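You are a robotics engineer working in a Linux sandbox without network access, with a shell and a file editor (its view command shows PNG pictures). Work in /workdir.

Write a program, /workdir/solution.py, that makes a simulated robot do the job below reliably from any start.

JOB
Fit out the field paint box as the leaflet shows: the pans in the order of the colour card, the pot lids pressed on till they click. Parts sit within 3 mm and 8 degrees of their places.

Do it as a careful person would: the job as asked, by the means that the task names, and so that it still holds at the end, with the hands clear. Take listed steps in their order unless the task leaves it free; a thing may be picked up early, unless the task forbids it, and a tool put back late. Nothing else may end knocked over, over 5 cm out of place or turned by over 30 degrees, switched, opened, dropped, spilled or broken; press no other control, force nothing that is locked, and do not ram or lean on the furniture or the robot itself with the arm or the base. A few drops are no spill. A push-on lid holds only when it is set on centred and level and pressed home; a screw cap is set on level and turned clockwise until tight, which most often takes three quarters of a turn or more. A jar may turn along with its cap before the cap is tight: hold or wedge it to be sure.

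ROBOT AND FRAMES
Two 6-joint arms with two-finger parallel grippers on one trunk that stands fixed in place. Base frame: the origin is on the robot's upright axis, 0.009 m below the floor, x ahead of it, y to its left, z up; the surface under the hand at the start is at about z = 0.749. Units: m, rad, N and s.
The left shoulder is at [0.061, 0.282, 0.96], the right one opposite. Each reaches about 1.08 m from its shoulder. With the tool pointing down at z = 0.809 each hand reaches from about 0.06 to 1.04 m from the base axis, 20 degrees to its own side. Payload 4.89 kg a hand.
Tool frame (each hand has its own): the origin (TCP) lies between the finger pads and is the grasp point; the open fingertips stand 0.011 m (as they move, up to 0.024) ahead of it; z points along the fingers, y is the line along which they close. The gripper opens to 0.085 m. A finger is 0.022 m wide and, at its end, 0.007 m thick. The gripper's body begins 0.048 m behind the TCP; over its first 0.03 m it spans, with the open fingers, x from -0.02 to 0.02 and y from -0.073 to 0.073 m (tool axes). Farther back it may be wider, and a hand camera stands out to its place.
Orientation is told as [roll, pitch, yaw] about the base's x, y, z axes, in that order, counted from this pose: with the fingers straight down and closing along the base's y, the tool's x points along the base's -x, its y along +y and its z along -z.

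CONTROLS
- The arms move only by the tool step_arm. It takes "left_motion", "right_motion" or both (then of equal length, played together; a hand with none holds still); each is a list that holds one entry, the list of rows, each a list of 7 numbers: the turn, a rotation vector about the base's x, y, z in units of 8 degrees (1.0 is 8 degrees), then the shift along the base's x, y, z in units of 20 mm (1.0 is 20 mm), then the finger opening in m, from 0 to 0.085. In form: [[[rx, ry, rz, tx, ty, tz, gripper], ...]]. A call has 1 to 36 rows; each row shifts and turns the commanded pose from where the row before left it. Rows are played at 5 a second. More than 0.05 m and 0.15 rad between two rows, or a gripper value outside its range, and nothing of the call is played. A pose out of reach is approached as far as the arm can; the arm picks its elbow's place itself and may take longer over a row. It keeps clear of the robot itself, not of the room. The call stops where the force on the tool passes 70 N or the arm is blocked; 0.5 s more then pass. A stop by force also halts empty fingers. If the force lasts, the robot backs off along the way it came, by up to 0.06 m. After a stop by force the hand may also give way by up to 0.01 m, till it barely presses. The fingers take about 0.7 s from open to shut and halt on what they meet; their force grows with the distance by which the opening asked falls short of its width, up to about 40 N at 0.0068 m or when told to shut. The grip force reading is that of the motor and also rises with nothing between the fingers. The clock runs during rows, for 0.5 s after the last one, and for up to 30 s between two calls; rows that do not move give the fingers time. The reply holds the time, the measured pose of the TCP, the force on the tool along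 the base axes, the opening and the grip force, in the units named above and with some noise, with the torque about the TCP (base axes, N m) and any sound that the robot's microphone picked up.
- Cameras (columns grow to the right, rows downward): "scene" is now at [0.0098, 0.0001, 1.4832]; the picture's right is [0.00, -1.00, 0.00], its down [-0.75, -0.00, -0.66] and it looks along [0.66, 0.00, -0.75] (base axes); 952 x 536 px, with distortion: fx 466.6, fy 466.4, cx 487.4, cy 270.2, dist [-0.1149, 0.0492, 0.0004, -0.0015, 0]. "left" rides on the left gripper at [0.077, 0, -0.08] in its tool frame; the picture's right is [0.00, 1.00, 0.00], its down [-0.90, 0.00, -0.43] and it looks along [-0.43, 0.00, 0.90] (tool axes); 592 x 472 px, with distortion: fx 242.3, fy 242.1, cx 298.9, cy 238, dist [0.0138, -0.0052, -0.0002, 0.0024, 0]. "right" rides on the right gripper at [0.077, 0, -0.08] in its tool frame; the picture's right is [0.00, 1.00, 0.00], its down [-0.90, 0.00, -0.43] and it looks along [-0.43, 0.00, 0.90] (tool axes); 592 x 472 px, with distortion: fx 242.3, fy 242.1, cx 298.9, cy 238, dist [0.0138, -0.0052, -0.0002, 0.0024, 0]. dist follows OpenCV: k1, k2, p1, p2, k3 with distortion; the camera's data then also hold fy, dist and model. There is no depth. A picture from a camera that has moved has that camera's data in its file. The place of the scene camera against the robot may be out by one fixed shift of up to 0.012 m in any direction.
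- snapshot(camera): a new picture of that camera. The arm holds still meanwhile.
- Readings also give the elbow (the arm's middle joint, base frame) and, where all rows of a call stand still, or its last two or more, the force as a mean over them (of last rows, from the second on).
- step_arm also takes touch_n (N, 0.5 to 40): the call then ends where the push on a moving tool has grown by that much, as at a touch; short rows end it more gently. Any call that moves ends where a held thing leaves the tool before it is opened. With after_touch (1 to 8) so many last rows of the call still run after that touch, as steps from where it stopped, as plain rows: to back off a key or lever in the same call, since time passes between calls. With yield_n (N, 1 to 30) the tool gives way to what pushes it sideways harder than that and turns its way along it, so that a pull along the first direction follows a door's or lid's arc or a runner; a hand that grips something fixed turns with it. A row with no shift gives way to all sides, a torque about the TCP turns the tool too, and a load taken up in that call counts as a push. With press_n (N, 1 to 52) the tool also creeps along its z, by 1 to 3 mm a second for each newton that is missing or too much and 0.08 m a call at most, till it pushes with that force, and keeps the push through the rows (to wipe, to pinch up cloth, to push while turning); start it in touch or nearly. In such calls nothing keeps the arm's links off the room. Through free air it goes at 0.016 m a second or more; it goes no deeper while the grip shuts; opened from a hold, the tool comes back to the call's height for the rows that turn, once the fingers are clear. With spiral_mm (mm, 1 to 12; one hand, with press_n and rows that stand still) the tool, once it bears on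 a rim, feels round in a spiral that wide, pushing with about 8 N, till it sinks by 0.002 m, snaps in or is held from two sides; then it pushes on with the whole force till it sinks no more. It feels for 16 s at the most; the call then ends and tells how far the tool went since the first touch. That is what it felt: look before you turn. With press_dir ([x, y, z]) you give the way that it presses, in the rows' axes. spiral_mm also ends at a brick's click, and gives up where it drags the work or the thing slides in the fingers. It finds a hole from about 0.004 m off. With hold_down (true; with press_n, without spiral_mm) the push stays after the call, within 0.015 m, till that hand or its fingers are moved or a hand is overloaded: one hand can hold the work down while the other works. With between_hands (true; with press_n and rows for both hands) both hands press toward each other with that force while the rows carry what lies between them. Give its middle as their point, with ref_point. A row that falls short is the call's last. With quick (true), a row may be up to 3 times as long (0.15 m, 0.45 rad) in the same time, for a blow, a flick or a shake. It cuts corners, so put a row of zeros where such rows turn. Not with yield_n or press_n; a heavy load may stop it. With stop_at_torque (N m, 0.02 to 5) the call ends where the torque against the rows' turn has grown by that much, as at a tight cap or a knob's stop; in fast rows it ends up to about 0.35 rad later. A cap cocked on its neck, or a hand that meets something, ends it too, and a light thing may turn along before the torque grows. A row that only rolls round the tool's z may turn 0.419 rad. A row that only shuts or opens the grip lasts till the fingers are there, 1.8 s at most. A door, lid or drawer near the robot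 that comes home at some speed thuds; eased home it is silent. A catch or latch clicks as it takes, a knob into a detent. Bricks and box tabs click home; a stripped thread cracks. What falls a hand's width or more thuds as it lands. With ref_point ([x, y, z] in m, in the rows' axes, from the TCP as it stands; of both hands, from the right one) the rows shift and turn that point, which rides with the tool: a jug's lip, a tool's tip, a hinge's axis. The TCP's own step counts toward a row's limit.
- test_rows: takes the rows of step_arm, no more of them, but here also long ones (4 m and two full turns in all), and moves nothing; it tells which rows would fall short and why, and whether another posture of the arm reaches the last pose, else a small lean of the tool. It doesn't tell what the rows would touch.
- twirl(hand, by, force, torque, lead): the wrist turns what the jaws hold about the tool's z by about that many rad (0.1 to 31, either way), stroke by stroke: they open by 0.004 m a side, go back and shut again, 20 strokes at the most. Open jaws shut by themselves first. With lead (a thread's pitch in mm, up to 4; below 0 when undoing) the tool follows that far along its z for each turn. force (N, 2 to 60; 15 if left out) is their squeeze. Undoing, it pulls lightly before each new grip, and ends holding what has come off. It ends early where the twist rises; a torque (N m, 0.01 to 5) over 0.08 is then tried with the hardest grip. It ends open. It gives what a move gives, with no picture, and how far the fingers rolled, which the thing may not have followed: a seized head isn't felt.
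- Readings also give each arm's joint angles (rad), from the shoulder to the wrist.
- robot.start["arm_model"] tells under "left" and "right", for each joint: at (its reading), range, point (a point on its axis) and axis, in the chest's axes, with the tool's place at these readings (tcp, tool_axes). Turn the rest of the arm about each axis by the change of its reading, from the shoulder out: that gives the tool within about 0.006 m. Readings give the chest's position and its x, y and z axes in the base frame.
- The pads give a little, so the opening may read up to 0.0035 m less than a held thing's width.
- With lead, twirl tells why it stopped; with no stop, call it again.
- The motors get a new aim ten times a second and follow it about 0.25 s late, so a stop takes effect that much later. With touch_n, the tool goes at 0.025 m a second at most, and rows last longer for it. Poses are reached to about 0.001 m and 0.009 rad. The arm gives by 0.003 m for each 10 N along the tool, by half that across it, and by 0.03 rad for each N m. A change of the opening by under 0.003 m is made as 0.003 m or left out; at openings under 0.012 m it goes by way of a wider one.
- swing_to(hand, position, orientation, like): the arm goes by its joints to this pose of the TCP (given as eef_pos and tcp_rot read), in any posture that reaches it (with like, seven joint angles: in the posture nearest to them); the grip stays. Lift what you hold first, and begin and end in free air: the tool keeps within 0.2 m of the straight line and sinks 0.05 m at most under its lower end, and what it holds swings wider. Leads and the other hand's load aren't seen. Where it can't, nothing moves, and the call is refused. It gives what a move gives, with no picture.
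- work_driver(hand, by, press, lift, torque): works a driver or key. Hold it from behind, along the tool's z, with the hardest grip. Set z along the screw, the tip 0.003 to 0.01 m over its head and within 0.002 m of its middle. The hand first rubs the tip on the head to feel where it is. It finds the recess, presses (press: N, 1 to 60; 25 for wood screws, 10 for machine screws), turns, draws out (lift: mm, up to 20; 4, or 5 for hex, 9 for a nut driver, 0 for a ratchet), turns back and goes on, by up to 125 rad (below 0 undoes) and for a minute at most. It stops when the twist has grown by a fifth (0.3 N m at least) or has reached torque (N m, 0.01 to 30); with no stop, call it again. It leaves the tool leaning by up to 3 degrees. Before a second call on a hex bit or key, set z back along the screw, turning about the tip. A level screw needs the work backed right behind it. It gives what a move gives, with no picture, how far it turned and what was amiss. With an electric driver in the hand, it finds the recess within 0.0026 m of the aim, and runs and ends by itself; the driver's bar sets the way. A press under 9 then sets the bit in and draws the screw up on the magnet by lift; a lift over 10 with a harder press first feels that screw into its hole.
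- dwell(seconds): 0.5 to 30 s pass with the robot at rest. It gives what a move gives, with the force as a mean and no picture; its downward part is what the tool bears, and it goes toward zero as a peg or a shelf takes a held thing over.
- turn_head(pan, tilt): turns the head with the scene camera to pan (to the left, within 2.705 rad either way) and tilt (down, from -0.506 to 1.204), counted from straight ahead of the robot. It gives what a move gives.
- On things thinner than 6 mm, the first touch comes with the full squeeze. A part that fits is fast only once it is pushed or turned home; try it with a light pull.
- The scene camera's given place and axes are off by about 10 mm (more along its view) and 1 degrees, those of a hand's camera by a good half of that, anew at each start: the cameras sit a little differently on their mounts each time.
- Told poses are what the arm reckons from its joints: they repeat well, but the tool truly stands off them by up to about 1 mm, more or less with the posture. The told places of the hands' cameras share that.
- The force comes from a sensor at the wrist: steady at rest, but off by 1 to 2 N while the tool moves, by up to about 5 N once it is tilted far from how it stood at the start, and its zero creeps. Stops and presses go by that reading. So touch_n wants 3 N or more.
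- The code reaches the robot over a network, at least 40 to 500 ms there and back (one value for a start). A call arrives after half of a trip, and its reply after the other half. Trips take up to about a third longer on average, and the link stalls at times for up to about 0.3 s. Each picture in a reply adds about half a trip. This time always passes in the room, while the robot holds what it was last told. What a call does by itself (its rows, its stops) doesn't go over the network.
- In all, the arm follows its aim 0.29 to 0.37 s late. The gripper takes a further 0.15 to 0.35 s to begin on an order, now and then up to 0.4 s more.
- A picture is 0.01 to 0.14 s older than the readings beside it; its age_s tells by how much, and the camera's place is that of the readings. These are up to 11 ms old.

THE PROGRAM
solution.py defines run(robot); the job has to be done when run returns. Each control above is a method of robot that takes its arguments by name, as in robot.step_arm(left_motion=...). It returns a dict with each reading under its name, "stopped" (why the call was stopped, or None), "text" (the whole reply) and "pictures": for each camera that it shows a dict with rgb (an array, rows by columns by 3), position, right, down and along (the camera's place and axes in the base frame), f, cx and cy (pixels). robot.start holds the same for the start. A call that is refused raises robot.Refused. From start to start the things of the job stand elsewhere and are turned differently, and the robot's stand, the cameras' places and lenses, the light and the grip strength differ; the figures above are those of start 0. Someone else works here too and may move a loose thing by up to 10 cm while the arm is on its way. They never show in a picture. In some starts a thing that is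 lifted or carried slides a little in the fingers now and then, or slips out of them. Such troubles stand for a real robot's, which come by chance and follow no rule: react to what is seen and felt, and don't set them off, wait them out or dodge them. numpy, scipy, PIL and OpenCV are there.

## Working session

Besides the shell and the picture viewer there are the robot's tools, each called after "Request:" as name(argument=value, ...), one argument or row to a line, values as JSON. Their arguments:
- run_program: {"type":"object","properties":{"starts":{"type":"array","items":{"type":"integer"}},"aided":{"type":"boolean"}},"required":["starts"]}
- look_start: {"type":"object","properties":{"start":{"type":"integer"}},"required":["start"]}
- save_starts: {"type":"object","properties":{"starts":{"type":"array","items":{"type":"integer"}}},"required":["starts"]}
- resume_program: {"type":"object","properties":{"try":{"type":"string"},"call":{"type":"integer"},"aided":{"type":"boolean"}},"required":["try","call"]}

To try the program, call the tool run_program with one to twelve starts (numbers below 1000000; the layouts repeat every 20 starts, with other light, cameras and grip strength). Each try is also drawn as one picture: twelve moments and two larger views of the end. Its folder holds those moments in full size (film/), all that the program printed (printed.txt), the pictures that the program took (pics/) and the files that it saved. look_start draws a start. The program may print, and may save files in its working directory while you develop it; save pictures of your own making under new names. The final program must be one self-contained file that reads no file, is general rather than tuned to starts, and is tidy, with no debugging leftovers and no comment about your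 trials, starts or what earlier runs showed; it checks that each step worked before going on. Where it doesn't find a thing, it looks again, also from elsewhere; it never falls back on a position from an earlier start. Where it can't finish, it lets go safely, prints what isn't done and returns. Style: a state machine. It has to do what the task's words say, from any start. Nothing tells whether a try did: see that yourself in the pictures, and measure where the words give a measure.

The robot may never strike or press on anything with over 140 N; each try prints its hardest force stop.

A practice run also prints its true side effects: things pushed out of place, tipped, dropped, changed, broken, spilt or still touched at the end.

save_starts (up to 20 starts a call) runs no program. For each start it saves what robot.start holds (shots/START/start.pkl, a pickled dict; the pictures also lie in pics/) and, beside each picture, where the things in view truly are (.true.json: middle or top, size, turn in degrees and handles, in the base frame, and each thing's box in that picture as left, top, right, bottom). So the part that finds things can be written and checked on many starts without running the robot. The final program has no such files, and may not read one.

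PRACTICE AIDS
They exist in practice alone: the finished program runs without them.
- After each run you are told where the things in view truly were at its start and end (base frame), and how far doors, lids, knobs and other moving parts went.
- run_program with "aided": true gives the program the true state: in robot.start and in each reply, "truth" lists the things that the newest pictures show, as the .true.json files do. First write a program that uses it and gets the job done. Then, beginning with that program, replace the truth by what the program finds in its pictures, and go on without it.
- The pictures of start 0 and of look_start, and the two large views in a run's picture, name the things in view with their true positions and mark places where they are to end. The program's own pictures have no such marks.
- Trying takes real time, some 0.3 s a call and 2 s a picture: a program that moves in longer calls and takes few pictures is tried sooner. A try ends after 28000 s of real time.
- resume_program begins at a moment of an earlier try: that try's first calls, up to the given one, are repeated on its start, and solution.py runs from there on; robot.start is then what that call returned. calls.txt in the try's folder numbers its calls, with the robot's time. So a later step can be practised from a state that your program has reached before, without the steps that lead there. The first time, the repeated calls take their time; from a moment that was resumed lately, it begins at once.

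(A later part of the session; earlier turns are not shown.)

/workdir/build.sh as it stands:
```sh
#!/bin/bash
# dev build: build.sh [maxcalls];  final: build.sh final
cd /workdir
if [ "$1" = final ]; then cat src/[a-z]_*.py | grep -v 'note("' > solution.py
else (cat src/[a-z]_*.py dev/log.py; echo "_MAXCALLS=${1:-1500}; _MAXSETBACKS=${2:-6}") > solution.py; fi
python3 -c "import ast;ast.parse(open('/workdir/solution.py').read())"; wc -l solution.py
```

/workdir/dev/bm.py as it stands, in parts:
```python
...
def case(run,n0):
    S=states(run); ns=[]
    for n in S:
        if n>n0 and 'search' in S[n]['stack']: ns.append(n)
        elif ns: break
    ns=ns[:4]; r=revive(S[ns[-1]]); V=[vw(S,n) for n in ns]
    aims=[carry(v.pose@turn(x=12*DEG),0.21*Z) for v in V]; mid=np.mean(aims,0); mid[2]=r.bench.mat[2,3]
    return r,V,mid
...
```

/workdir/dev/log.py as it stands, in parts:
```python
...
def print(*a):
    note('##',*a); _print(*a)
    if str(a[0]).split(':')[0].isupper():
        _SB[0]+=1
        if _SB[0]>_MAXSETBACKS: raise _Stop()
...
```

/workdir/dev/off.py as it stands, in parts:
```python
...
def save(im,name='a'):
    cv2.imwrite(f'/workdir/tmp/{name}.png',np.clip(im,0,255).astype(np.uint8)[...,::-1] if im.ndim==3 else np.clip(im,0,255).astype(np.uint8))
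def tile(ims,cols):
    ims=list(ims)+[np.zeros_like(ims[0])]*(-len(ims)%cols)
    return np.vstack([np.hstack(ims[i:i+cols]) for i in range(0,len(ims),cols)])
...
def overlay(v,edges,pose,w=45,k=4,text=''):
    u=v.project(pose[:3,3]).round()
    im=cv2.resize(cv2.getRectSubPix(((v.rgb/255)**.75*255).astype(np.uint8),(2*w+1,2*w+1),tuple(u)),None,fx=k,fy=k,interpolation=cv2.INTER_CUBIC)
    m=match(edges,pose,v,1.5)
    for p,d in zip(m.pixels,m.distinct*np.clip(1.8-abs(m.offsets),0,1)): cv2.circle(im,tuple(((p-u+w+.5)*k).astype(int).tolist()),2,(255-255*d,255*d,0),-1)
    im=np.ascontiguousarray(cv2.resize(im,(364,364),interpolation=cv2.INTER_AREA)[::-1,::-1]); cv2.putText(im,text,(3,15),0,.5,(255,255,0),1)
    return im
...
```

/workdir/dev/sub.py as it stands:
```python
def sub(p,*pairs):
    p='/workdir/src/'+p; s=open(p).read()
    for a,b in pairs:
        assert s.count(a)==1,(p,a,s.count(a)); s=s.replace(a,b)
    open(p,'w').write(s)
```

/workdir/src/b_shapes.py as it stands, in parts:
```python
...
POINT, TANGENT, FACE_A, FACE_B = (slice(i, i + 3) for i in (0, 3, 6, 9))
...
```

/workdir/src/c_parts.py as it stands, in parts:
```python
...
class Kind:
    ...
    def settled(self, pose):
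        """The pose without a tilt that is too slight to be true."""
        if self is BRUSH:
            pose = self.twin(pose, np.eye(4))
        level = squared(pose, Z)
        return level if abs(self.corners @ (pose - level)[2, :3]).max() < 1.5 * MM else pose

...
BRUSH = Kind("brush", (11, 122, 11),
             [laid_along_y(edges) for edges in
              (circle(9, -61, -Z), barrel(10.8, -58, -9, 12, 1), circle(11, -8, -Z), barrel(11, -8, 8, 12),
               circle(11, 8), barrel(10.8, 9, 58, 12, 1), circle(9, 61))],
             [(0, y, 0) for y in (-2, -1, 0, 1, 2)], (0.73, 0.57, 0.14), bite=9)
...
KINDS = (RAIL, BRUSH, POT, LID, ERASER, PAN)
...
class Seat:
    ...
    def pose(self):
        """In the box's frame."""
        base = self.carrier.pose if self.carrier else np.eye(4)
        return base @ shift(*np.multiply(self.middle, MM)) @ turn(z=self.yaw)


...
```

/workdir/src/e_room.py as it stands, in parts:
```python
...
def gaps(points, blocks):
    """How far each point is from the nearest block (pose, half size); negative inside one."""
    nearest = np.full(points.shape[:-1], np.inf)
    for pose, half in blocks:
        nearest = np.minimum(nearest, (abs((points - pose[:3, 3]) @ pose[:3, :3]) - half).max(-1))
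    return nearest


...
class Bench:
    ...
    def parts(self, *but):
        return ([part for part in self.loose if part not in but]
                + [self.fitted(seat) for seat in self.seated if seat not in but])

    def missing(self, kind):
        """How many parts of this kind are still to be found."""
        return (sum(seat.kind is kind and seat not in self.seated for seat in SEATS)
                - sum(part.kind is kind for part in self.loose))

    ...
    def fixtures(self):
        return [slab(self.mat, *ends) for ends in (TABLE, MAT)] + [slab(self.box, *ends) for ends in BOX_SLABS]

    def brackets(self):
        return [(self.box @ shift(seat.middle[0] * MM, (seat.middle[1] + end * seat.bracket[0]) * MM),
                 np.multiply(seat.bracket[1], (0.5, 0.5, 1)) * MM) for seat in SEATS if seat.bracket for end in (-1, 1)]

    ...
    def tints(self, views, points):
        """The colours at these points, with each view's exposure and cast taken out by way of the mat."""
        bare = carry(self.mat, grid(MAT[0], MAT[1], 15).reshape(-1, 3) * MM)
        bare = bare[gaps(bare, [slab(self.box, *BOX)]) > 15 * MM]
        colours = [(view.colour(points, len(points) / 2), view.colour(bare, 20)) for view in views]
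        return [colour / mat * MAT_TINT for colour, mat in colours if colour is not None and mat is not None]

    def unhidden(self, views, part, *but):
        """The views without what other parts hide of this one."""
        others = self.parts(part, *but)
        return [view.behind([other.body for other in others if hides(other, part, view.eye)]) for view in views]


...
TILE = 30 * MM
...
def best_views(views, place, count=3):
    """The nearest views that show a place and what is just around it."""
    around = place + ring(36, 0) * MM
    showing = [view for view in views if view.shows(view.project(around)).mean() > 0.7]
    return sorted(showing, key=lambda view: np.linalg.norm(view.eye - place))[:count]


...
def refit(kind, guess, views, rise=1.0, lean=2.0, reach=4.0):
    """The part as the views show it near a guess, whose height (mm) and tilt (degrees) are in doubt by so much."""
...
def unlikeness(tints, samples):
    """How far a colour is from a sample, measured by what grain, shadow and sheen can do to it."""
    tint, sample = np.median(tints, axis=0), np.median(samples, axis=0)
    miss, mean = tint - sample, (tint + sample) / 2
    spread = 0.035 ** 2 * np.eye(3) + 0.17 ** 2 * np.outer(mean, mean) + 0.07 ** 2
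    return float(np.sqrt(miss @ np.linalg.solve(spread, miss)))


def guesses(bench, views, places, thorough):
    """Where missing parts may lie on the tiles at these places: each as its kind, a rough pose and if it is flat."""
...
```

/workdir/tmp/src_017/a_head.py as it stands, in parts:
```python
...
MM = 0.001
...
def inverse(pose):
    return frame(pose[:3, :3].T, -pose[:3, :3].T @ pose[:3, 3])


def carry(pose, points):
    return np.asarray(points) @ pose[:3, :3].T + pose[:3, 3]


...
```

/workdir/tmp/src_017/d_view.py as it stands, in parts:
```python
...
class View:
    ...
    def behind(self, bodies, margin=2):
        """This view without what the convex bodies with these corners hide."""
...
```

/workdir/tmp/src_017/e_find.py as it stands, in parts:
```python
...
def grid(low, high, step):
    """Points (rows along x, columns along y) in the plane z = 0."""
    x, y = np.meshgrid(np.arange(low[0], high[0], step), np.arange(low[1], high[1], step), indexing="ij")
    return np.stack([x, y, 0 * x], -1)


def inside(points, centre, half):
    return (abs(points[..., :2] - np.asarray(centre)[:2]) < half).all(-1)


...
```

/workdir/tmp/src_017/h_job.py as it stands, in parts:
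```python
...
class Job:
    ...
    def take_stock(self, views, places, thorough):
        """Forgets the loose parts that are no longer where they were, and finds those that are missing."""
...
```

```bash
cd /workdir && cat src/h_job.py
```

```text
# ---------------------------------------------------------------- the job

class State(Enum):
    FIND_BOX = auto()
    SURVEY = auto()
    SEARCH = auto()
    CHOOSE = auto()
    PLAN = auto()
    PICK = auto()
    SET_ASIDE = auto()
    INSERT = auto()
    PRESS_LID = auto()
    CHECK = auto()
    RECOVER = auto()
    INSPECT = auto()
    FINISH = auto()
    DONE = auto()


class Job:
    """The state machine. Each state has a method of its name, which returns the next state."""
    TRIES = 8      # at one seat
    DETOURS = 16   # with parts that are tipped over or in the way
    SURVEYS = 5    # for what is missing
    SETBACKS = 40  # in all

    def __init__(self, robot):
        self.link = Link(robot)
        self.arms = [Arm(self.link, "left"), Arm(self.link, "right")]
        self.bench = self.first_sight = self.mat_on_box = None
        self.seat = self.part = self.grasp = self.landing = self.lost_at = None
        self.hold = None  # the pose of the part in the tool's frame, while it is held
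        self.box_lost = False
        self.card = [[] for _ in PATCHES]
        self.tries = Counter()
        self.pressed, self.given_up = set(), set()
        self.misgrasps = []  # poses of the tool in which it failed to take a part

    def run(self):
        state = State.FIND_BOX
        while state is not State.DONE:
            try:
                state = getattr(self, state.name.lower())()
            except Setback as setback:
                print(f"{state.name}: {setback}")
                self.tries["setback"] += 1
                hopeless = state is State.FIND_BOX or self.tries["setback"] > self.SETBACKS
                state = State.DONE if state is State.FINISH else State.FINISH if hopeless else State.RECOVER
        undone = [seat.name for seat in SEATS if not self.bench or seat not in self.bench.seated]
        print("Not done: " + ", ".join(undone) if undone else "The paint box is fitted out.")

    # ---- moving about

    def park(self, arm):
        arm.opening = NARROW
        middle, height = self.bench.mat[1:3, 3] + (0, 0.255) if self.bench else (0.0, arm.pose[2, 3])
        arm.move(shift(0.5, middle + 0.38 * arm.side, height) @ DOWN)

    def use(self, arm):
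        if arm is not self.arm:
            self.park(self.arm)
        self.arm = arm

    def arms_for(self, place):
        """Both arms, the one on the side of this place first."""
        return self.arms if carry(inverse(self.bench.mat), place)[1] > 0 else self.arms[::-1]

    def can_go(self, *path):
        """Whether the arm in use reaches these poses, with its forearm staying over the table."""
        ends = carry(inverse(self.bench.mat), [forearm_end(tool, self.arm.side) for tool in path])
        return abs(ends[:, 1]).max() < ELBOW_ROOM and self.arm.reaches(*path)

    def rise(self):
        tool = self.arm.aim
        load = tool[None, :3, 3] if self.hold is None else carry(tool @ self.hold, self.part.kind.corners)
        self.arm.move(raised(self.bench, tool, load), pace=0.02)

    def draw_back(self):
        self.arm.move(drawn_back(self.bench, self.arm.aim), pace=0.02)

    # ---- seeing

    def look_at(self, place, yaw=0, pitch=10, range_=0.22):
        """A list of one view of the place, or of none if the hand cannot get there."""
        for more in (0, -10, 15, 30, -25):
            tool = self.arm.viewpoint(place, heading(self.bench.mat) + yaw * DEG, (pitch + more) * DEG, range_)
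            if crowding(self.bench, None, tool, NARROW) < 2 and self.can_go(tool):
                self.arm.opening = NARROW
                self.arm.move(tool)
                return [self.arm.look()]
        return []

    def look_around(self, place, range_=0.19):
        """Views of a place from all around; from nearer the mat's middle, where the hand cannot get above it."""
        views = []
        for x, y in ((-1, -1), (1, -1), (1, 1), (-1, 1)):
            for inward in (0, 0.06, 0.12):
                aim = place + np.array([x, y, 0]) * 0.05 + unit(self.bench.mat[:3, 3] - place) * inward
                if seen := self.look_at(aim, -25 * y, range_=range_):
                    views += seen
                    break
        return views

    def find_box(self):
        """Finds the box roughly, with the head's camera."""
        for arm in self.arms:
            self.park(arm)
            arm.calibrated = False
        pan, nod = self.link.robot.start["head pan, tilt"]
        for left, down in ((0, 0), (0, 0.2), (0.35, 0), (-0.35, 0), (0, -0.25)):
            if left or down:
                self.link.call("turn_head", pan=pan + left, tilt=min(nod + down, 1.2))
            box = spot_box(View(self.link.picture("scene")), shift(0.55, 0, 0.755), 0.3, [0],
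                           np.arange(-44, 45, 2) * DEG, self.bench.seated if self.bench else [])
            if box is not None:
                box = squared(box, Z)
                if self.bench is None:
                    self.bench, self.first_sight = Bench(box), box
                self.bench.box, self.box_lost = box, False
                self.mat_on_box = inverse(box) @ self.first_sight @ MAT_ON_BOX
                self.mat_on_box[2, 3] = MAT_ON_BOX[2, 3]
                return State.SURVEY
        raise Setback("the box is not to be seen")

    def calibration_views(self):
        """Looks at the box from several sides, to learn where it is and how this hand's camera sits."""
        bench, views, boxes = self.bench, [], []
        for yaw, pitch, range_, x in ((0, 0, 0.27, 70), (50, -12, 0.18, 100), (90, 20, 0.19, 70),
                                      (-90, 20, 0.19, 70), (-50, -12, 0.18, 100)):
            for view in self.look_at(carry(bench.box, x * MM * X), yaw, pitch, range_):
                span, heights = (0.03, np.arange(-1, 2) * 0.005) if views else (0.12, np.arange(-4, 5) * 0.01)
                box = spot_box(view, bench.box, span, heights, np.arange(-4, 5, 2) * DEG, bench.seated)
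                if box is not None:
                    bench.box = bench.box if views else squared(box, Z)
                    views.append(view)
                    boxes.append(box)
        self.calibrate(views, boxes)
        return views

    def calibrate(self, views, boxes):
        if len(views) < 3 or (result := calibrate(views, boxes)) is None:
            self.box_lost = True
            raise Setback(f"the {self.arm.name} hand's camera does not see the box where it was")
        self.arm.correction, self.bench.box = result
        self.bench.mat = self.bench.box @ self.mat_on_box
        note("calibrated", self.bench.box[:3, 3] * 1000, heading(self.bench.box) / DEG)

    def recalibrate(self, views):
        """Refines the calibration by all views that show the box, and reads the colour card in them."""
        bench = self.bench
        boxes = [fit(BOX_EDGES, bench.box, [view], doubt(bench.box, [2] * 3, [0.3] * 3)) for view in views]
        good = [agreement(BOX_EDGES, box, [view])[0] > 0.6 for view, box in zip(views, boxes)]
        self.calibrate(*(list(itertools.compress(items, good)) for items in (views, boxes)))
        for view in views:
            view.pose = view.told @ self.arm.correction
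        for tints, patch in zip(self.card, PATCHES):
            tints += bench.tints(itertools.compress(views, good), carry(bench.box, (patch + ring(16, 0)) * MM))
        self.arm.calibrated = True

    def sight_box(self, views):
        """The pose of the box as these views show it, which evens out what the arm's reckoning is off by."""
        bench = self.bench
        views = [view.behind([part.body for part in bench.parts()]) for view in views]
        box = fit(BOX_EDGES, bench.box, views, doubt(bench.box, (2, 2, 0.5), (0.2, 0.2, 0.4)), (7, 4, 2.5, 1.5, 1.5))
        share, length = agreement(BOX_EDGES, box, views)
        note("box", share, length, (box - bench.box)[:3, 3] * 1000)
        if share < 0.55 and length > 300:
            self.box_lost = True
            raise Setback("the box is not where it was")
        if distance(box, bench.box) > 3 * MM and length > 300:
            bench.box = squared(box, Z)
        return box

    def sight_seat(self, view):
        """Where the seat lies from the hand. A tilt that the box seems to have is truly the hand's."""
        pose, hand = self.sight_box([view]) @ self.seat.pose, self.arm.pose[:3, 3]
        return squared(frame(pose[:3, :3], hand), Z) @ shift(*-carry(inverse(pose), hand))

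    def take_stock(self, views, places, thorough):
        """Forgets the loose parts that are no longer where they were, and finds those that are missing."""
        bench = self.bench
        for part in list(bench.loose):
            near = best_views(bench.unhidden(views, part), part.place)
            if len(near) > 1 and refit(part.kind, part.pose, near).share < SURE - 0.15:
                note("forgot", part.kind.name, carry(inverse(bench.box), part.place) * 1000)
                bench.loose.remove(part)
        found = find_parts(bench, views, places, thorough)
        for part in found: note("found", part.kind.name, part.share, carry(inverse(bench.box), part.place) * 1000, tilt(part.pose) / DEG)
        bench.loose += found

    def survey(self):
        """Each hand looks over its half of the table; from other sides each time, and then into the box too."""
        bench, again = self.bench, self.tries["survey"]
        self.tries["survey"] += 1
        for arm in self.arms:
            self.use(arm)
            views = [] if arm.calibrated else self.calibration_views()
            for i, y in enumerate((30, 160, 290, 420) if again else (170, 365)):
                for x in (-170, -30, 110)[::-1 if i % 2 else 1]:
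                    views += self.look_at(carry(bench.mat, np.array([x, y * arm.side, 0]) * MM),
                                          (0, 35, -35, 70, -70)[again % 5])
            if not arm.calibrated:
                self.recalibrate(views)
            self.sight_box(views)
            tiles = grid((-0.245, -0.015), (0.27, 0.56) if again else (0.2, 0.47), TILE).reshape(-1, 3)
            places = carry(bench.mat, tiles * [1, arm.side, 1])
            outside = gaps(places + 5 * MM * Z, [slab(bench.box, *BOX)]) > 0
            self.take_stock(views, places if again else places[outside], thorough=again > 1)
        return State.CHOOSE

    def search(self):
        """Looks around the place where a part was lost."""
        self.use(self.arms_for(self.lost_at)[0])
        middle = np.r_[self.lost_at[:2], self.bench.mat[2, 3]]
        views = self.look_around(middle, range_=0.21)
        self.sight_box(views)
        tiles = grid((-0.15, -0.15), (0.151, 0.151), TILE).reshape(-1, 3)
        for thorough in (False, True):
            self.take_stock(views, middle + tiles[np.linalg.norm(tiles, axis=1) < 0.14], thorough)
        return State.CHOOSE

    def find_paint(self, pan):
        """Settles which way a pan on its side faces, by a look at each of the two faces in question."""
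        self.use(self.arms_for(pan.place)[0])
        other_way = pan.pose @ (turn(y=np.pi) if abs(pan.pose[2, 1]) > 0.7 else turn(x=np.pi))
        views = [view for far in (0.08, -0.08) for view in self.look_at(carry(pan.pose, far * Z), range_=0.17)]
        views = self.bench.unhidden(views, pan)
        poses = [PAN.settled(refit(PAN, pose, views, lean=4).pose) for pose in (pan.pose, other_way)]
        paint = PAN.edges[PAN.edges[:, CONTRAST] > 0]
        note("paint", [agreement(paint, pose, views) for pose in poses], [tilt(pose) / DEG for pose in poses])
        pan.pose = max(poses, key=lambda pose: np.prod(np.subtract(agreement(paint, pose, views), (0.5, 0))))

    def seen_in(self, seat, views, box, **doubts):
        """The seat's part if the views show it sitting right in the box at this pose, else None."""
        due = Part(seat.kind, box @ seat.pose)
        views = self.bench.unhidden(views, due, self.part, seat, seat.carrier)
        seen = refit(seat.kind, due.pose, views, reach=2.5, **doubts)
        seen.tints = self.bench.tints(views, carry(seen.pose, seat.kind.skin))
        note("sits", seat.name, len(views), seen.share, untwist(inverse(due.pose) @ seen.pose) * np.repeat([1000, 1 / DEG], 3))
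        return seen if seen.share > 0.6 and seen.is_at(due.pose) else None

    # ---- deciding

    def colour_seats(self, pans, seats):
        """Which of these pans belongs in which of these seats, by the colour card."""
        pans = [pan for pan in pans if pan.tints]
        costs = [unlikeness(pan.tints, self.card[seat.patch]) ** 2 for seat in seats for pan in pans]
        return {seats[i]: pans[j] for i, j in zip(*linear_sum_assignment(np.reshape(costs, (len(seats), len(pans)))))}

    def part_for(self, seat):
        parts = [part for part in self.bench.loose if part.kind is seat.kind]
        if seat.kind is PAN:
            return self.colour_seats(parts, [other for other in PANS if other not in self.bench.seated]).get(seat)
        return min(parts, key=lambda part: distance(part.pose, self.bench.fitted(seat).pose), default=None)

    def choose(self):
        """Takes up the leaflet's next step. What is tipped over or in the way is first set upright on the mat."""
        bench = self.bench
        self.part = None
        seat = next((seat for seat in bench.open_seats() if seat not in self.given_up), None)
        if seat is None:
            return State.INSPECT
        if not any(map(bench.missing, KINDS)):
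            self.tries["survey"] = 1
        if bench.missing(seat.kind) and self.tries["survey"] < self.SURVEYS:
            return State.SURVEY
        due, part = bench.fitted(seat), self.part_for(seat)
        for other in bench.loose:
            in_the_way = gaps(carry(other.pose, other.kind.edges[:, POINT]), [due.block]).min() < 2 * MM
            if other is not part and in_the_way or other.kind is seat.kind and not other.upright:
                if self.tries["detour"] < self.DETOURS:
                    self.tries["detour"] += 1
                    self.seat, self.part = None, other
                    return State.PLAN
        self.tries[seat] += 1
        if part is None or self.tries[seat] > self.TRIES:
            self.given_up.add(seat)
            return State.CHOOSE
        self.seat, self.part = seat, part
        return State.PLAN if not part.is_at(due.pose) else State.PRESS_LID if seat.kind is LID else State.CHECK

    def plan(self):
        """Picks the hand and the grasp. A part that cannot go straight to its seat goes by way of the mat."""
        bench, part = self.bench, self.part
        if part.kind is PAN and abs(part.pose[2, 2]) < 0.5:
            self.find_paint(part)
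        options = []
        for grasp, (rank, arm) in itertools.product(grasps(bench, part)[:24], enumerate(self.arms_for(part.place))):
            cost = grasp.cost + rank * (1 + 30 * abs(carry(inverse(bench.mat), part.place)[1]))
            tool = part.pose @ grasp.tool
            cost += 3 * sum(distance(tool, other) < 10 * MM and angle(tool, other) < 10 * DEG for other in self.misgrasps)
            if grasp.square and self.seat:
                options.append((cost, arm, grasp, None))
            for more, landing in landings(bench, part, grasp, arm.side)[:6]:
                options.append((cost + 4 + more, arm, grasp, landing))
        out_of_reach = set()
        for cost, arm, grasp, landing in sorted(options, key=lambda option: option[0]):
            if (arm, grasp) in out_of_reach or cost > 70:
                continue
            self.use(arm)
            tool = part.pose @ grasp.tool
            path = [drawn_back(bench, tool), tool]
            if not self.can_go(*path):
                out_of_reach.add((arm, grasp))
            elif landing is None or self.can_go(*path, shift(z=0.05) @ landing @ grasp.tool, landing @ grasp.tool):
                self.grasp, self.landing = grasp, landing
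                note("plan", self.seat and self.seat.name, arm.name, cost, "yaw", heading(tool) / DEG, "lean", 180 - tilt(tool) / DEG, "aside" if landing is not None else "", len(out_of_reach))
                return State.PICK
        raise Setback(f"no hand can take the {part.kind.name}")

    # ---- handling

    def pick(self):
        bench, arm, part, grasp = self.bench, self.arm, self.part, self.grasp
        arm.opening = grasp.opening
        arm.move(drawn_back(bench, part.pose @ grasp.tool))
        views = bench.unhidden([arm.look()], part)
        seen = refit(part.kind, part.pose, views, rise=0.3, lean=0.5)
        note("pre", seen.share, (seen.place - part.place) * 1000, angle(seen.pose, part.pose) / DEG)
        if seen.share < 0.6 or distance(seen.pose, part.pose) > 5 * MM:
            raise Setback(f"the {part.kind.name} is not where it was")
        part.pose = part.kind.settled(seen.pose) if part.kind is not BRUSH else seen.pose
        if part.kind is PAN and self.landing is None:
            part.tints += bench.tints(views, carry(part.pose, PAN.skin))
            if self.part_for(self.seat) is not part:
                return State.CHOOSE
        tool = part.pose @ grasp.tool
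        self.misgrasps.append(tool)
        if arm.move(tool @ shift(z=-25 * MM), tool, pace=5 * MM, touch=6):
            note("touched", distance(arm.pose, tool) * 1000)
            if distance(arm.pose, tool) > 2.5 * MM:
                raise Setback(f"the fingers met something on their way to the {part.kind.name}")
            arm.move(arm.pose @ shift(z=-1.5 * MM))
        arm.grip(grasp.width - 4 * MM - 2 * part.kind.squash)
        note("gripped", (arm.width - grasp.width) * 1000, arm.read("gripper_force"), arm.read("contact_force"), (arm.pose - tool)[:3, 3] * 1000)
        if abs(arm.width - grasp.width) > 2.8 * MM:
            arm.grip(grasp.opening)
            raise Setback(f"the fingers did not close on the {part.kind.name}")
        self.hold = inverse(arm.pose) @ part.pose
        self.hold[1, 3] = 0.0
        self.link.clicked = False
        self.rise()
        self.misgrasps.pop()
        return State.INSERT if self.landing is None else State.SET_ASIDE

    def bring_over(self, pose):
        """Carries the part to above a pose, and sees how it now sits in the fingers. Returns that view."""
        arm, part = self.arm, self.part
        arm.move(raised(self.bench, pose @ inverse(self.hold), carry(pose, part.kind.corners)), pace=0.025)
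        if not arm.grips:
            raise Setback(f"the {part.kind.name} is no longer in the fingers")
        view = arm.look()
        seen = in_fingers(part.kind, arm.pose, self.hold, view)
        note("in hand", seen.share, untwist(inverse(arm.pose) @ seen.pose @ inverse(frame(self.hold[:3, :3]))) * np.repeat([1000, 1 / DEG], 3) - np.r_[self.hold[:3, 3] * 1000, 0, 0, 0])
        if seen.share > 0.55:
            self.hold = inverse(arm.pose) @ seen.pose
        part.pose, part.share = arm.pose @ self.hold, seen.share
        return view

    def above(self, pose):
        """How far the held part is above a pose."""
        return (self.arm.pose @ self.hold - pose)[2, 3]

    def lower(self, pose, beyond):
        """Lowers the held part to the pose and on by beyond, till it bears."""
        tool = pose @ inverse(self.hold)
        if not self.arm.move(shift(z=20 * MM) @ tool, shift(z=10 * MM) @ tool, pace=5 * MM, touch=6):
            self.arm.move(shift(z=-beyond) @ tool, pace=1 * MM, touch=5)
        note("lowered", (self.arm.pose @ self.hold - pose)[:3, 3] * 1000, self.arm.read("contact_force"), bool(self.link.reading["stopped"]))

    def let_go(self):
        self.part.pose, self.hold = self.arm.pose @ self.hold, None
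        self.arm.grip(self.grasp.width + 4 * MM)

    def put_down(self):
        """Lowers what the hand holds till it bears, right where it is, and lets go."""
        if self.arm.grips:
            drop = self.above(self.bench.mat) + 10 * MM
            self.arm.move(shift(z=-drop) @ self.arm.aim, pace=2 * MM, touch=4)
        self.let_go()

    def set_aside(self):
        bench, part = self.bench, self.part
        self.bring_over(self.landing)
        self.lower(self.landing, 5 * MM)
        self.let_go()
        self.draw_back()
        views = bench.unhidden(self.look_around(part.place), part)
        seen = refit(part.kind, self.landing, views)
        note("aside", seen.share, (seen.place - self.landing[:3, 3]) * 1000)
        if seen.share < SURE:
            raise Setback(f"the {part.kind.name} did not stay as it was put down")
        part.pose = part.kind.settled(seen.pose)
        if part.upright:
            part.tints += bench.tints(views, carry(part.pose, part.kind.skin))
        return State.FIND_BOX if self.box_lost else State.CHOOSE

    def insert(self):
        arm, seat, kind = self.arm, self.seat, self.part.kind
        goal = self.bench.fitted(seat).pose
        for yaw in (90, -90):
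            self.hold = kind.twin(self.hold, inverse(pointing(yaw * DEG)))
            if self.can_go(shift(z=0.04) @ goal @ inverse(self.hold), goal @ inverse(self.hold)):
                break
        leeway = (3.5 if kind is LID else 1.5) * MM  # a lid stands proud till it is pressed
        for attempt in range(4):
            view = self.bring_over(goal)
            if self.part.share < 0.5:
                raise Setback(f"the {kind.name} sits askew in the fingers")
            goal = self.sight_seat(view)
            self.lower(goal, 3 * MM)
            if 0 < (excess := self.above(goal) - leeway) < 6 * MM:
                easing = {"spiral_mm": 3} if attempt % 2 and excess > 1.5 * MM else {"yield_n": 2}
                arm.press(10, **easing)
                note("nudge", easing, (arm.pose @ self.hold - goal)[:3, 3] * 1000, arm.read("contact_force"))
            if self.above(goal) < leeway:
                self.let_go()
                self.draw_back()
                return State.PRESS_LID if kind is LID else State.CHECK
            self.rise()
        raise Setback(f"the {seat.name} does not go in")

    def press_lid(self):
        """Presses on the lid's middle with shut fingers, harder and harder till it clicks."""
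        arm, bench = self.arm, self.bench
        on_top = shift(z=LID.size[2] / 2 + fingertip(0)) @ pointing(heading(arm.pose))
        tool = shift(*bench.fitted(self.seat).place) @ on_top
        arm.opening = 0.0
        arm.move(drawn_back(bench, tool))
        if not (self.link.clicked or self.seat in self.pressed):
            tool = shift(*self.sight_seat(arm.look())[:3, 3]) @ on_top
            if arm.move(shift(z=10 * MM) @ tool, pace=5 * MM, touch=5):
                raise Setback("something lies on the lid")
            arm.move(shift(z=-2 * MM) @ tool, pace=1 * MM, touch=4)
            note("lid touch", (arm.pose - tool)[:3, 3] * 1000, arm.read("contact_force"))
            if (arm.pose - tool)[2, 3] > 4.5 * MM:
                raise Setback("the lid does not lie flat on its pot")
            for force in (20, 32, 43, 52):
                if not self.link.clicked:
                    arm.press(force)
                    note("press", force, (arm.pose - tool)[:3, 3] * 1000, arm.read("contact_force"), self.link.clicked)
        if self.link.clicked:
            self.pressed.add(self.seat)
            self.link.clicked = False
        arm.move(drawn_back(bench, tool), pace=0.02)
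        if self.seat not in self.pressed:
            raise Setback("the lid did not click")
        return State.CHECK

    def check(self):
        """Sees that the part sits right: by one look from where the hand is, and in doubt from all around."""
        bench, seat = self.bench, self.seat
        views = [self.arm.look()]
        if not self.seen_in(seat, views, self.sight_box(views)):
            views = self.look_around(bench.fitted(seat).place, range_=0.17)
            if not self.seen_in(seat, views, self.sight_box(views), rise=2, lean=5):
                raise Setback(f"the {seat.name} does not sit right")
        bench.loose.remove(self.part)
        bench.seated.append(seat)
        return State.CHOOSE

    def recover(self):
        """Puts down what is held, gets clear, and looks anew for what was lost."""
        bench, arm, part = self.bench, self.arm, self.part
        if self.hold is not None and arm.grips and self.landing is None:
            self.rise()
            self.grasp.tool = inverse(self.hold)
            for _, landing in landings(bench, part, self.grasp, arm.side):
                if self.can_go(shift(z=0.05) @ landing @ self.grasp.tool, landing @ self.grasp.tool):
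                    self.landing = landing
                    return State.SET_ASIDE
        if self.hold is not None:
            self.put_down()
        self.rise()
        if part in bench.loose:
            bench.loose.remove(part)
            self.lost_at, self.part = part.place, None
            return State.FIND_BOX if self.box_lost else State.SEARCH
        return State.FIND_BOX if self.box_lost else State.CHOOSE

    def inspect(self):
        """Looks over the filled box. What does not sit right or has the wrong colour is done again."""
        bench = self.bench
        views = [view for y in (34, -80) for view in self.look_around(carry(bench.box, y * MM * Y))]
        box = self.sight_box(views)
        carriers = [seat.carrier for seat in bench.seated]  # they sit right if what they carry does
        parts = {seat: self.seen_in(seat, views, box, rise=2, lean=5) for seat in bench.seated if seat not in carriers}
        pans = {seat: part for seat, part in parts.items() if part and part.kind is PAN and part.tints}
        due = self.colour_seats(pans.values(), list(pans))
        amiss = [seat for seat, part in parts.items() if part is None or due.get(seat, part) is not part]
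        for seat in amiss:
            print(f"INSPECT: the {seat.name} is not as it should be")
            bench.seated.remove(seat)
        self.tries["inspection"] += 1
        if amiss and self.tries["inspection"] < 4:
            self.lost_at = bench.fitted(amiss[0]).place
            return State.SEARCH
        return State.FINISH

    def finish(self):
        if self.hold is not None:
            self.put_down()
        if self.bench:
            self.rise()
        for arm in self.arms:
            self.park(arm)
        return State.DONE


def run(robot):
    Job(robot).run()
```

```bash
cd /workdir/dev && cat bm.py off.py bf.py sub.py log.py faults.py; ls ../runs | tail -30
```

```text
"""bm.py run:call ... : redo the search that followed this call"""
from off import *
import off
def case(run,n0):
    S=states(run); ns=[]
    for n in S:
        if n>n0 and 'search' in S[n]['stack']: ns.append(n)
        elif ns: break
    ns=ns[:4]; r=revive(S[ns[-1]]); V=[vw(S,n) for n in ns]
    aims=[carry(v.pose@turn(x=12*DEG),0.21*Z) for v in V]; mid=np.mean(aims,0); mid[2]=r.bench.mat[2,3]
    return r,V,mid
def search(r,V,mid):
    j=job(r); tiles = grid((-0.15, -0.15), (0.151, 0.151), TILE).reshape(-1, 3); k=len(r.bench.loose)
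    for thorough in (False,True): j.take_stock(V, mid + tiles[np.linalg.norm(tiles, axis=1) < 0.14], thorough)
    return r.bench.loose[k:]
if __name__=='__main__':
    ims=[]; off.note=lambda *a: None
    for a in sys.argv[2:]:
        run,n0=a.split(':'); run=run if '_' in run else '017_start'+run
        r,V,mid=case(run,int(n0)); t=time.time(); miss=[k.name for k in KINDS if r.bench.missing(k)]; P=search(r,V,mid)
        print(a,miss,[(p.kind.name,round(float(p.share),2),(carry(inverse(r.bench.box),p.place)*1000).round().tolist(),round(tilt(p.pose)/DEG)) for p in P],round(time.time()-t),flush=True)
        for p in P: ims.append(overlay(best_views(V,p.place)[0],p.kind.upper_edges(p.pose),p.pose,w=110 if p.kind in(RAIL,BRUSH) else 45,text=a))
    if ims: save(tile(ims,min(5,len(ims))),sys.argv[1])
"""offline helpers"""
import sys,glob,pickle,os,json,time
SRC=sorted(glob.glob('/workdir/src/[a-z]_*.py'))
for f in SRC: exec(compile(open(f).read(),f,'exec'))
np.set_printoptions(suppress=True,linewidth=170,precision=2)
def readlog(run):
    out=[]
    with open(f'/workdir/runs/{run}/log.pkl','rb') as f:
        while True:
            try: out.append(pickle.load(f))
            except EOFError: return out
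def snaps(run):
    """[(call number, camera, picture, reading)]"""
    out=[];rd=None
    files=sorted((p for p in glob.glob(f'/workdir/runs/{run}/pics/*.png') if not os.path.basename(p).startswith('000_')),key=lambda p:int(os.path.basename(p).split('_')[0]))
    k=0
    for n,(name,kw,rep) in enumerate(readlog(run)):
        if isinstance(rep,dict) and 't' in rep: rd={**(rd or {}),**rep}
        if name=='snapshot':
            c=kw['camera']; p=dict(rep['pictures'][c]); assert c in files[k]
            p['file']=files[k]; k+=1; out.append((n,c,p,rd))
    return out
def mkview(s,corr=np.eye(4)):
    n,c,p,rd=s
    v=View(dict(p,rgb=cv2.imread(p['file'])[...,::-1]),corr); v.cam=c
    if c!='scene':
        v.tool=shift(*rd[c+'_eef_pos'])@turn(*rd[c+'_tcp_rot'])@DOWN
        v=v.behind(carry(v.tool,hand_bodies(rd[c+'_gripper_width'])),3)
    return v
def survey(run):
    S=snaps(run); out={}
    out['scene']=mkview(S[0])
    for h in ('left','right'):
        corr,box=pickle.load(open(f'/workdir/runs/{run}/{h}.pkl','rb'))
        out[h]=box,[mkview(s,corr) for s in S if s[1]==h]
    return out
def truth(n):
    T={}
    for f in sorted(glob.glob(f'/workdir/shots/{n%20}/pics/000_*.true.json')):
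        for t in json.load(open(f))['things']: T[(t['name'],tuple(t['centre']))]=t
    return list(T.values())
def save(im,name='a'):
    cv2.imwrite(f'/workdir/tmp/{name}.png',np.clip(im,0,255).astype(np.uint8)[...,::-1] if im.ndim==3 else np.clip(im,0,255).astype(np.uint8))
def tile(ims,cols):
    ims=list(ims)+[np.zeros_like(ims[0])]*(-len(ims)%cols)
    return np.vstack([np.hstack(ims[i:i+cols]) for i in range(0,len(ims),cols)])
note=print
def states(run):
    out={}
    with open(f'/workdir/runs/{run}/states.pkl','rb') as f:
        while True:
            try: s=pickle.load(f); out[s['n']]=s
            except EOFError: break
    for s in snaps(run):
        if s[0] in out: out[s[0]]['snap']=s
    return out
def revive(s):
    from types import SimpleNamespace
    K={k.name:k for k in KINDS}; SE={x.name:x for x in SEATS}
    B=Bench(s['box']); B.mat=s['mat']; B.loose=[Part(K[k],p,sh,t) for k,p,sh,t in s['loose']]; B.seated=[SE[k] for k in s['seated']]
    v=mkview(s['snap'],s['corr'].get(s['snap'][1],np.eye(4)))
    return SimpleNamespace(bench=B,view=v,seat=SE.get(s['seat']),part=None if s['part'] is None else B.loose[s['part']],hold=s['hold'],landing=s['landing'],card=s['card'])
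def overlay(v,edges,pose,w=45,k=4,text=''):
    u=v.project(pose[:3,3]).round()
    im=cv2.resize(cv2.getRectSubPix(((v.rgb/255)**.75*255).astype(np.uint8),(2*w+1,2*w+1),tuple(u)),None,fx=k,fy=k,interpolation=cv2.INTER_CUBIC)
    m=match(edges,pose,v,1.5)
    for p,d in zip(m.pixels,m.distinct*np.clip(1.8-abs(m.offsets),0,1)): cv2.circle(im,tuple(((p-u+w+.5)*k).astype(int).tolist()),2,(255-255*d,255*d,0),-1)
    im=np.ascontiguousarray(cv2.resize(im,(364,364),interpolation=cv2.INTER_AREA)[::-1,::-1]); cv2.putText(im,text,(3,15),0,.5,(255,255,0),1)
    return im
def job(r):
    j=Job.__new__(Job); j.bench,j.part,j.seat,j.hold,j.card=r.bench,r.part,r.seat,r.hold,r.card
    return j
def vw(S,n): return mkview(S[n]['snap'],S[n]['corr'].get(S[n]['snap'][1],np.eye(4)))
from bm import *
import off
CASES={'11:563':(LID,(10,-2,14)),'11:1072':(BRUSH,(-45,-38,11)),'11:1242':(BRUSH,(-46,-41,10)),'12:164':(RAIL,(42,33,6)),'15:788':(LID,(-11,-121,17)),
'16:151':(PAN,(18,21,13)),'16:547':(POT,(16,-59,18)),'16:636':(LID,(47,-142,9)),'17:378':(PAN,(11,27,13)),'17:580':(POT,(70,-124,27))}
if __name__=='__main__':
  ims=[];G={}; rng=np.random.default_rng(0)
  for a in sys.argv[2:]:
    kind,p=CASES[a]; run,n0=a.split(':'); r,V,mid=case('017_start'+run,int(n0)); B=r.bench.box; near=best_views(V,carry(B,np.array(p)*MM),4); R=[]
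    la,kind.lookalikes=kind.lookalikes,()
    for i in range(700):
        rot=Rotation.random(random_state=rng).as_matrix() if kind not in(RAIL,BRUSH) else turn(*rng.normal(size=3)*[.05,.1,.15])[:3,:3]
        q=refit(kind,B@frame(rot,(p+rng.normal(size=3)*2.5)*MM),near,rise=4,lean=12,reach=5)
        if q.share>0.45: q=refit(kind,q.pose,near,rise=4,lean=12); R.append(q)
    kind.lookalikes=la
    R.sort(key=lambda q:-q.share); q=R[0]; G[a]=q.pose
    print(a,len(near),[(round(float(p.share),2),(carry(inverse(B),p.place)*1000).round().tolist(),round(tilt(p.pose)/DEG)) for p in R[:3]],flush=True)
    ims.append(np.vstack([overlay(v,kind.edges,q.pose,w=110 if kind in(RAIL,BRUSH) else 45,text=a) for v in (near[0],near[-1])]))
  save(tile(ims,5),sys.argv[1]); pickle.dump(G,open(f'../tmp/G{sys.argv[1]}.pkl','wb'))
def sub(p,*pairs):
    p='/workdir/src/'+p; s=open(p).read()
    for a,b in pairs:
        assert s.count(a)==1,(p,a,s.count(a)); s=s.replace(a,b)
    open(p,'w').write(s)


import pickle as _pickle, time as _time
_N=[0]; _nf=[]
def _fmt(a):
    if isinstance(a,(np.ndarray,list,tuple)): return '['+' '.join(_fmt(b) for b in a)+']'
    return f'{a:.2f}' if isinstance(a,(float,np.floating)) else str(a)
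def note(*a):
    if not _nf: _nf.append(open('notes.txt','w'))
    _nf[0].write(f'{_N[0]} '+' '.join(map(_fmt,a))+'\n'); _nf[0].flush()
_print=print
_SB=[0]
def print(*a):
    note('##',*a); _print(*a)
    if str(a[0]).split(':')[0].isupper():
        _SB[0]+=1
        if _SB[0]>_MAXSETBACKS: raise _Stop()
class _Log:
    def __init__(self, robot):
        self._r=robot; self.Refused=robot.Refused; self.start=robot.start
        self._f=open('log.pkl','wb'); self._put('start',{},robot.start)
    def _put(self,name,kw,rep):
        if isinstance(rep,dict) and rep.get('pictures'):
            rep=dict(rep,pictures={c:dict(p,rgb=None) for c,p in rep['pictures'].items()})
        _pickle.dump((name,kw,rep),self._f); self._f.flush()
    def __getattr__(self,name):
        def call(**kw):
            _N[0]+=1
            if _N[0]>_MAXCALLS: raise _Stop()
            try: rep=getattr(self._r,name)(**kw)
            except self.Refused as e:
                self._put(name,kw,str(e)); raise
            if name=='snapshot' and _J: _dump(_J[0])
            self._put(name,kw,rep); return rep
        return call
_J=[]; _ji=Job.__init__; _sf=[]
def _init(self,robot): _ji(self,robot); _J.append(self)
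Job.__init__=_init
def _dump(j):
    import sys
    if not _sf: _sf.append(open('states.pkl','wb'))
    f=sys._getframe(); st=[]
    while f: st.append(f.f_code.co_name); f=f.f_back
    b=j.bench
    if b is None: return
    _pickle.dump(dict(n=_N[0],stack=st[4:9],corr={a.name:a.correction for a in j.arms},box=b.box,mat=b.mat,loose=[(p.kind.name,p.pose,p.share,p.tints) for p in b.loose],
        seated=[s.name for s in b.seated],seat=j.seat and j.seat.name,part=b.loose.index(j.part) if j.part in b.loose else None,hold=j.hold,landing=j.landing,card=j.card),_sf[0]); _sf[0].flush()
class _Stop(BaseException): pass
_run=run
def run(robot):
    t=_time.time(); c=_time.process_time()
    try: _run(_Log(robot))
    except _Stop: print('cut')
    print('real',round(_time.time()-t),'cpu',round(_time.process_time()-c))


_rng=[]; _dropped=Counter(); _F={}
_bo=Job.bring_over; _ch=Job.choose; _ss=Job.sight_seat; _pf=Job.part_for; _ins=Job.inspect
def _setup(j):
    if not _rng:
        seed=int(abs(j.link.robot.start["left_eef_pos"][0])*1e4)+_SEED
        _rng.append(np.random.default_rng(seed)); r=_rng[0]
        _F.update(box=r.integers(3,19) if r.random()<_PBOX else -1, swap=list(r.choice(12,2,replace=False)) if r.random()<_PSWAP else None,
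                  jam=SEATS[r.integers(0,20)] if r.random()<_PJAM else None)
        note('FAULTS',_F['box'],_F['swap'],_F['jam'] and _F['jam'].name)
    return _rng[0]
def _bring(j,pose):
    r=_setup(j); k=j.part.kind
    if _dropped[k]<(2 if k is PAN else 1) and distance(j.arm.pose,pose)>0.1 and r.random()<_PDROP*(0.25 if k is PAN else 1):
        _dropped[k]+=1
        goal=raised(j.bench,pose@inverse(j.hold),carry(pose,k.corners)); rows=j.arm.rows([goal],0.025,0.14)
        j.arm.play(rows[:max(1,round(len(rows)*r.uniform(0.55,1.0)))]); j.arm.aim=j.arm.pose
        j.arm.grip(j.arm.width+0.01); j.arm.grip(j.grasp.width-0.004); note('FAULT drop',k.name)
        raise Setback('dropped on purpose')
    return _bo(j,pose)
def _choose(j):
    r=_setup(j)
    if len(j.bench.seated)==_F['box']:
        _F['box']=-1; arm=j.arm; b=j.bench.box; s=r.choice([-1,1]); x=r.uniform(100,125)
        t=lambda y,z: shift(*carry(b,np.array([x,y*s,z])*MM)+fingertip(0)*Z)@pointing(0)
        arm.opening=0.0; arm.move(t(105,50)); arm.move(t(105,3),pace=0.01); far=r.uniform(125,150); arm.move(t(far,3),pace=0.003); arm.move(t(far-5,3),t(far-5,50),pace=0.01)
        note('FAULT box pushed',s*(far-120))
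    return _ch(j)
def _sight(j,view):
    g=_ss(j,view)
    return g@shift(0.007,0.007) if j.seat is _F.get('jam') and j.tries[j.seat]==1 and j.hold is not None else g
def _part_for(j,seat):
    _setup(j)
    if _F['swap'] and 'done' not in _F and all(j.card):
        a,b=_F['swap']; j.card[a],j.card[b]=j.card[b],j.card[a]; _F['done']=1
    return _pf(j,seat)
def _inspect(j):
    if _F.get('done')==1:
        a,b=_F['swap']; j.card[a],j.card[b]=j.card[b],j.card[a]; _F['done']=2
    return _ins(j)
Job.bring_over=_bring; Job.choose=_choose; Job.sight_seat=_sight; Job.part_for=_part_for; Job.inspect=_inspect
009_start7
009_start8
009_start9
010_start19
010_start7
011_start8
012_start11
012_start2
012_start8
013_start2
013_start8
014_start8
015_start0
015_start18
015_start3
015_start9
016_start1
016_start10
016_start2
016_start4
016_start5
016_start6
016_start7
016_start8
017_start11
017_start12
017_start14
017_start15
017_start16
017_start17
```

```bash
cd /workdir/dev && export OMP_NUM_THREADS=1 && python3 - <<'E'
from sub import sub
sub('h_job.py',("""        for thorough in (False, True):
            self.take_stock(views, middle + tiles[np.linalg.norm(tiles, axis=1) < 0.14], thorough)
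""","""        self.take_stock(views, middle + tiles[np.linalg.norm(tiles, axis=1) < 0.14], thorough=True)
"""),("if share < 0.55 and length > 300:","if share < 0.72 and length > 300:"))
E
sed -i 's/    for thorough in (False,True): j.take_stock/    for thorough in (True,): j.take_stock/' bm.py
cd /workdir && ./build.sh && cd dev && cat > t1.py <<'E'
from bm import *
import off
G=pickle.load(open('../tmp/Ga.pkl','rb'))
ims=[]
for a in ('11:1072','11:1242'):
    r,V,mid=case('017_start11',int(a.split(':')[1])); b=r.bench; pose=G[a]
    print(a,carry(inverse(b.box),pose[:3,3])*1000,carry(inverse(b.box),mid)*1000,[k.name for k in KINDS if b.missing(k)], (inverse(b.box)@pose)[:3,1])
    views=[v.behind([p.body for p in b.loose]) for v in V]
    near=best_views(views,pose[:3,3],4)
    p=refit(BRUSH,pose,near,rise=3,lean=8); print(p.share)
    near=b.unhidden(near,p); p=refit(BRUSH,p.pose,near,rise=3,lean=8); print(p.share)
    p.pose=BRUSH.settled(p.pose); t=b.tints(near,p.skin); print(t,unlikeness(t,[BRUSH.tint]))
    others=b.parts(); outline=BRUSH.edges[:,POINT]
    below, core = carry(p.pose, outline) - 4 * MM * Z, carry(p.pose, outline * 0.6)
    print(gaps(below, [o.block for o in others] + b.fixtures() + b.brackets()).min(), gaps(core, [o.stump for o in others] + b.fixtures()).min())
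    tiles = grid((-0.15, -0.15), (0.151, 0.151), TILE).reshape(-1, 3); pl=mid+tiles; pl=pl[inside(pl,p.place,0.02)]
    for k,ps,fl in guesses(b,views,pl,True):
        print(k.name,carry(inverse(b.box),ps[:3,3])*1000,(inverse(b.box)@ps)[:3,1],refit(k,ps,near,rise=3,lean=8).share)
    for v in V: ims.append(overlay(v,BRUSH.edges,p.pose,w=110,text=a))
save(tile(ims,4))
E
python3 t1.py
```

```text
1630 solution.py
11:1072 [-46.43 -41.54   9.53] [-45.77 -38.62  -6.3 ] ['brush'] [ 0.11  0.99 -0.07]
0.8972567265938283
0.8976263033448035
[array([1.42, 1.4 , 1.07]), array([0.56, 0.42, 0.08])] 5.911319074329141
-0.004402562782407634 0.0029647757510026787
brush [-46.06 -42.61   8.73] [-0.12 -0.99  0.06] 0.8970024548521413
brush [-46.06 -42.61  10.7 ] [-0.11 -0.99  0.  ] 0.8977993919763096
brush [-46.06 -42.61   5.67] [-0.11 -0.99  0.  ] 0.8992489446029956
brush [-46.06 -42.61  15.7 ] [-0.11 -0.99 -0.  ] 0.8998800620917832
brush [-46.06 -42.61  14.67] [-0.11 -0.99  0.  ] 0.89818101252459
brush [-43.92 -40.75  20.94] [-0.11 -0.99  0.01] 0.9016539266850954
brush [-43.92 -40.75  25.94] [-0.11 -0.99 -0.01] 0.8769159487277415
brush [-41.92 -40.9   30.7 ] [-0.11 -0.99 -0.  ] 0.8526258027367556
11:1242 [-45.7  -41.72   8.05] [-44.96 -36.24  -6.3 ] ['brush'] [ 0.11  0.99 -0.05]
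0.9114436573684687
0.9143895718350163
[array([1.26, 1.26, 0.98]), array([0.56, 0.41, 0.08])] 5.698197105442744
-0.0041685325683508655 0.0031631762517128617
brush [-45.38 -42.22  10.94] [-0.11 -0.99  0.01] 0.9167281060381121
brush [-45.38 -42.22  12.37] [-0.09 -0.99  0.13] 0.9043008532959619
brush [-45.38 -42.22  15.94] [-0.11 -0.99 -0.01] 0.9124551348412013
brush [-45.24 -40.23   5.67] [-0.11 -0.99  0.  ] 0.9072532699003716
brush [-43.39 -42.36  20.7 ] [-0.11 -0.99 -0.  ] 0.9155486077577037
brush [-43.39 -42.36  14.67] [-0.11 -0.99  0.  ] 0.9076401005596251
brush [-43.53 -44.36  25.94] [-0.11 -0.99 -0.01] 0.9109912694092217
brush [-40.97 -36.52  30.7 ] [-0.11 -0.99 -0.  ] 0.8706909110526153
```

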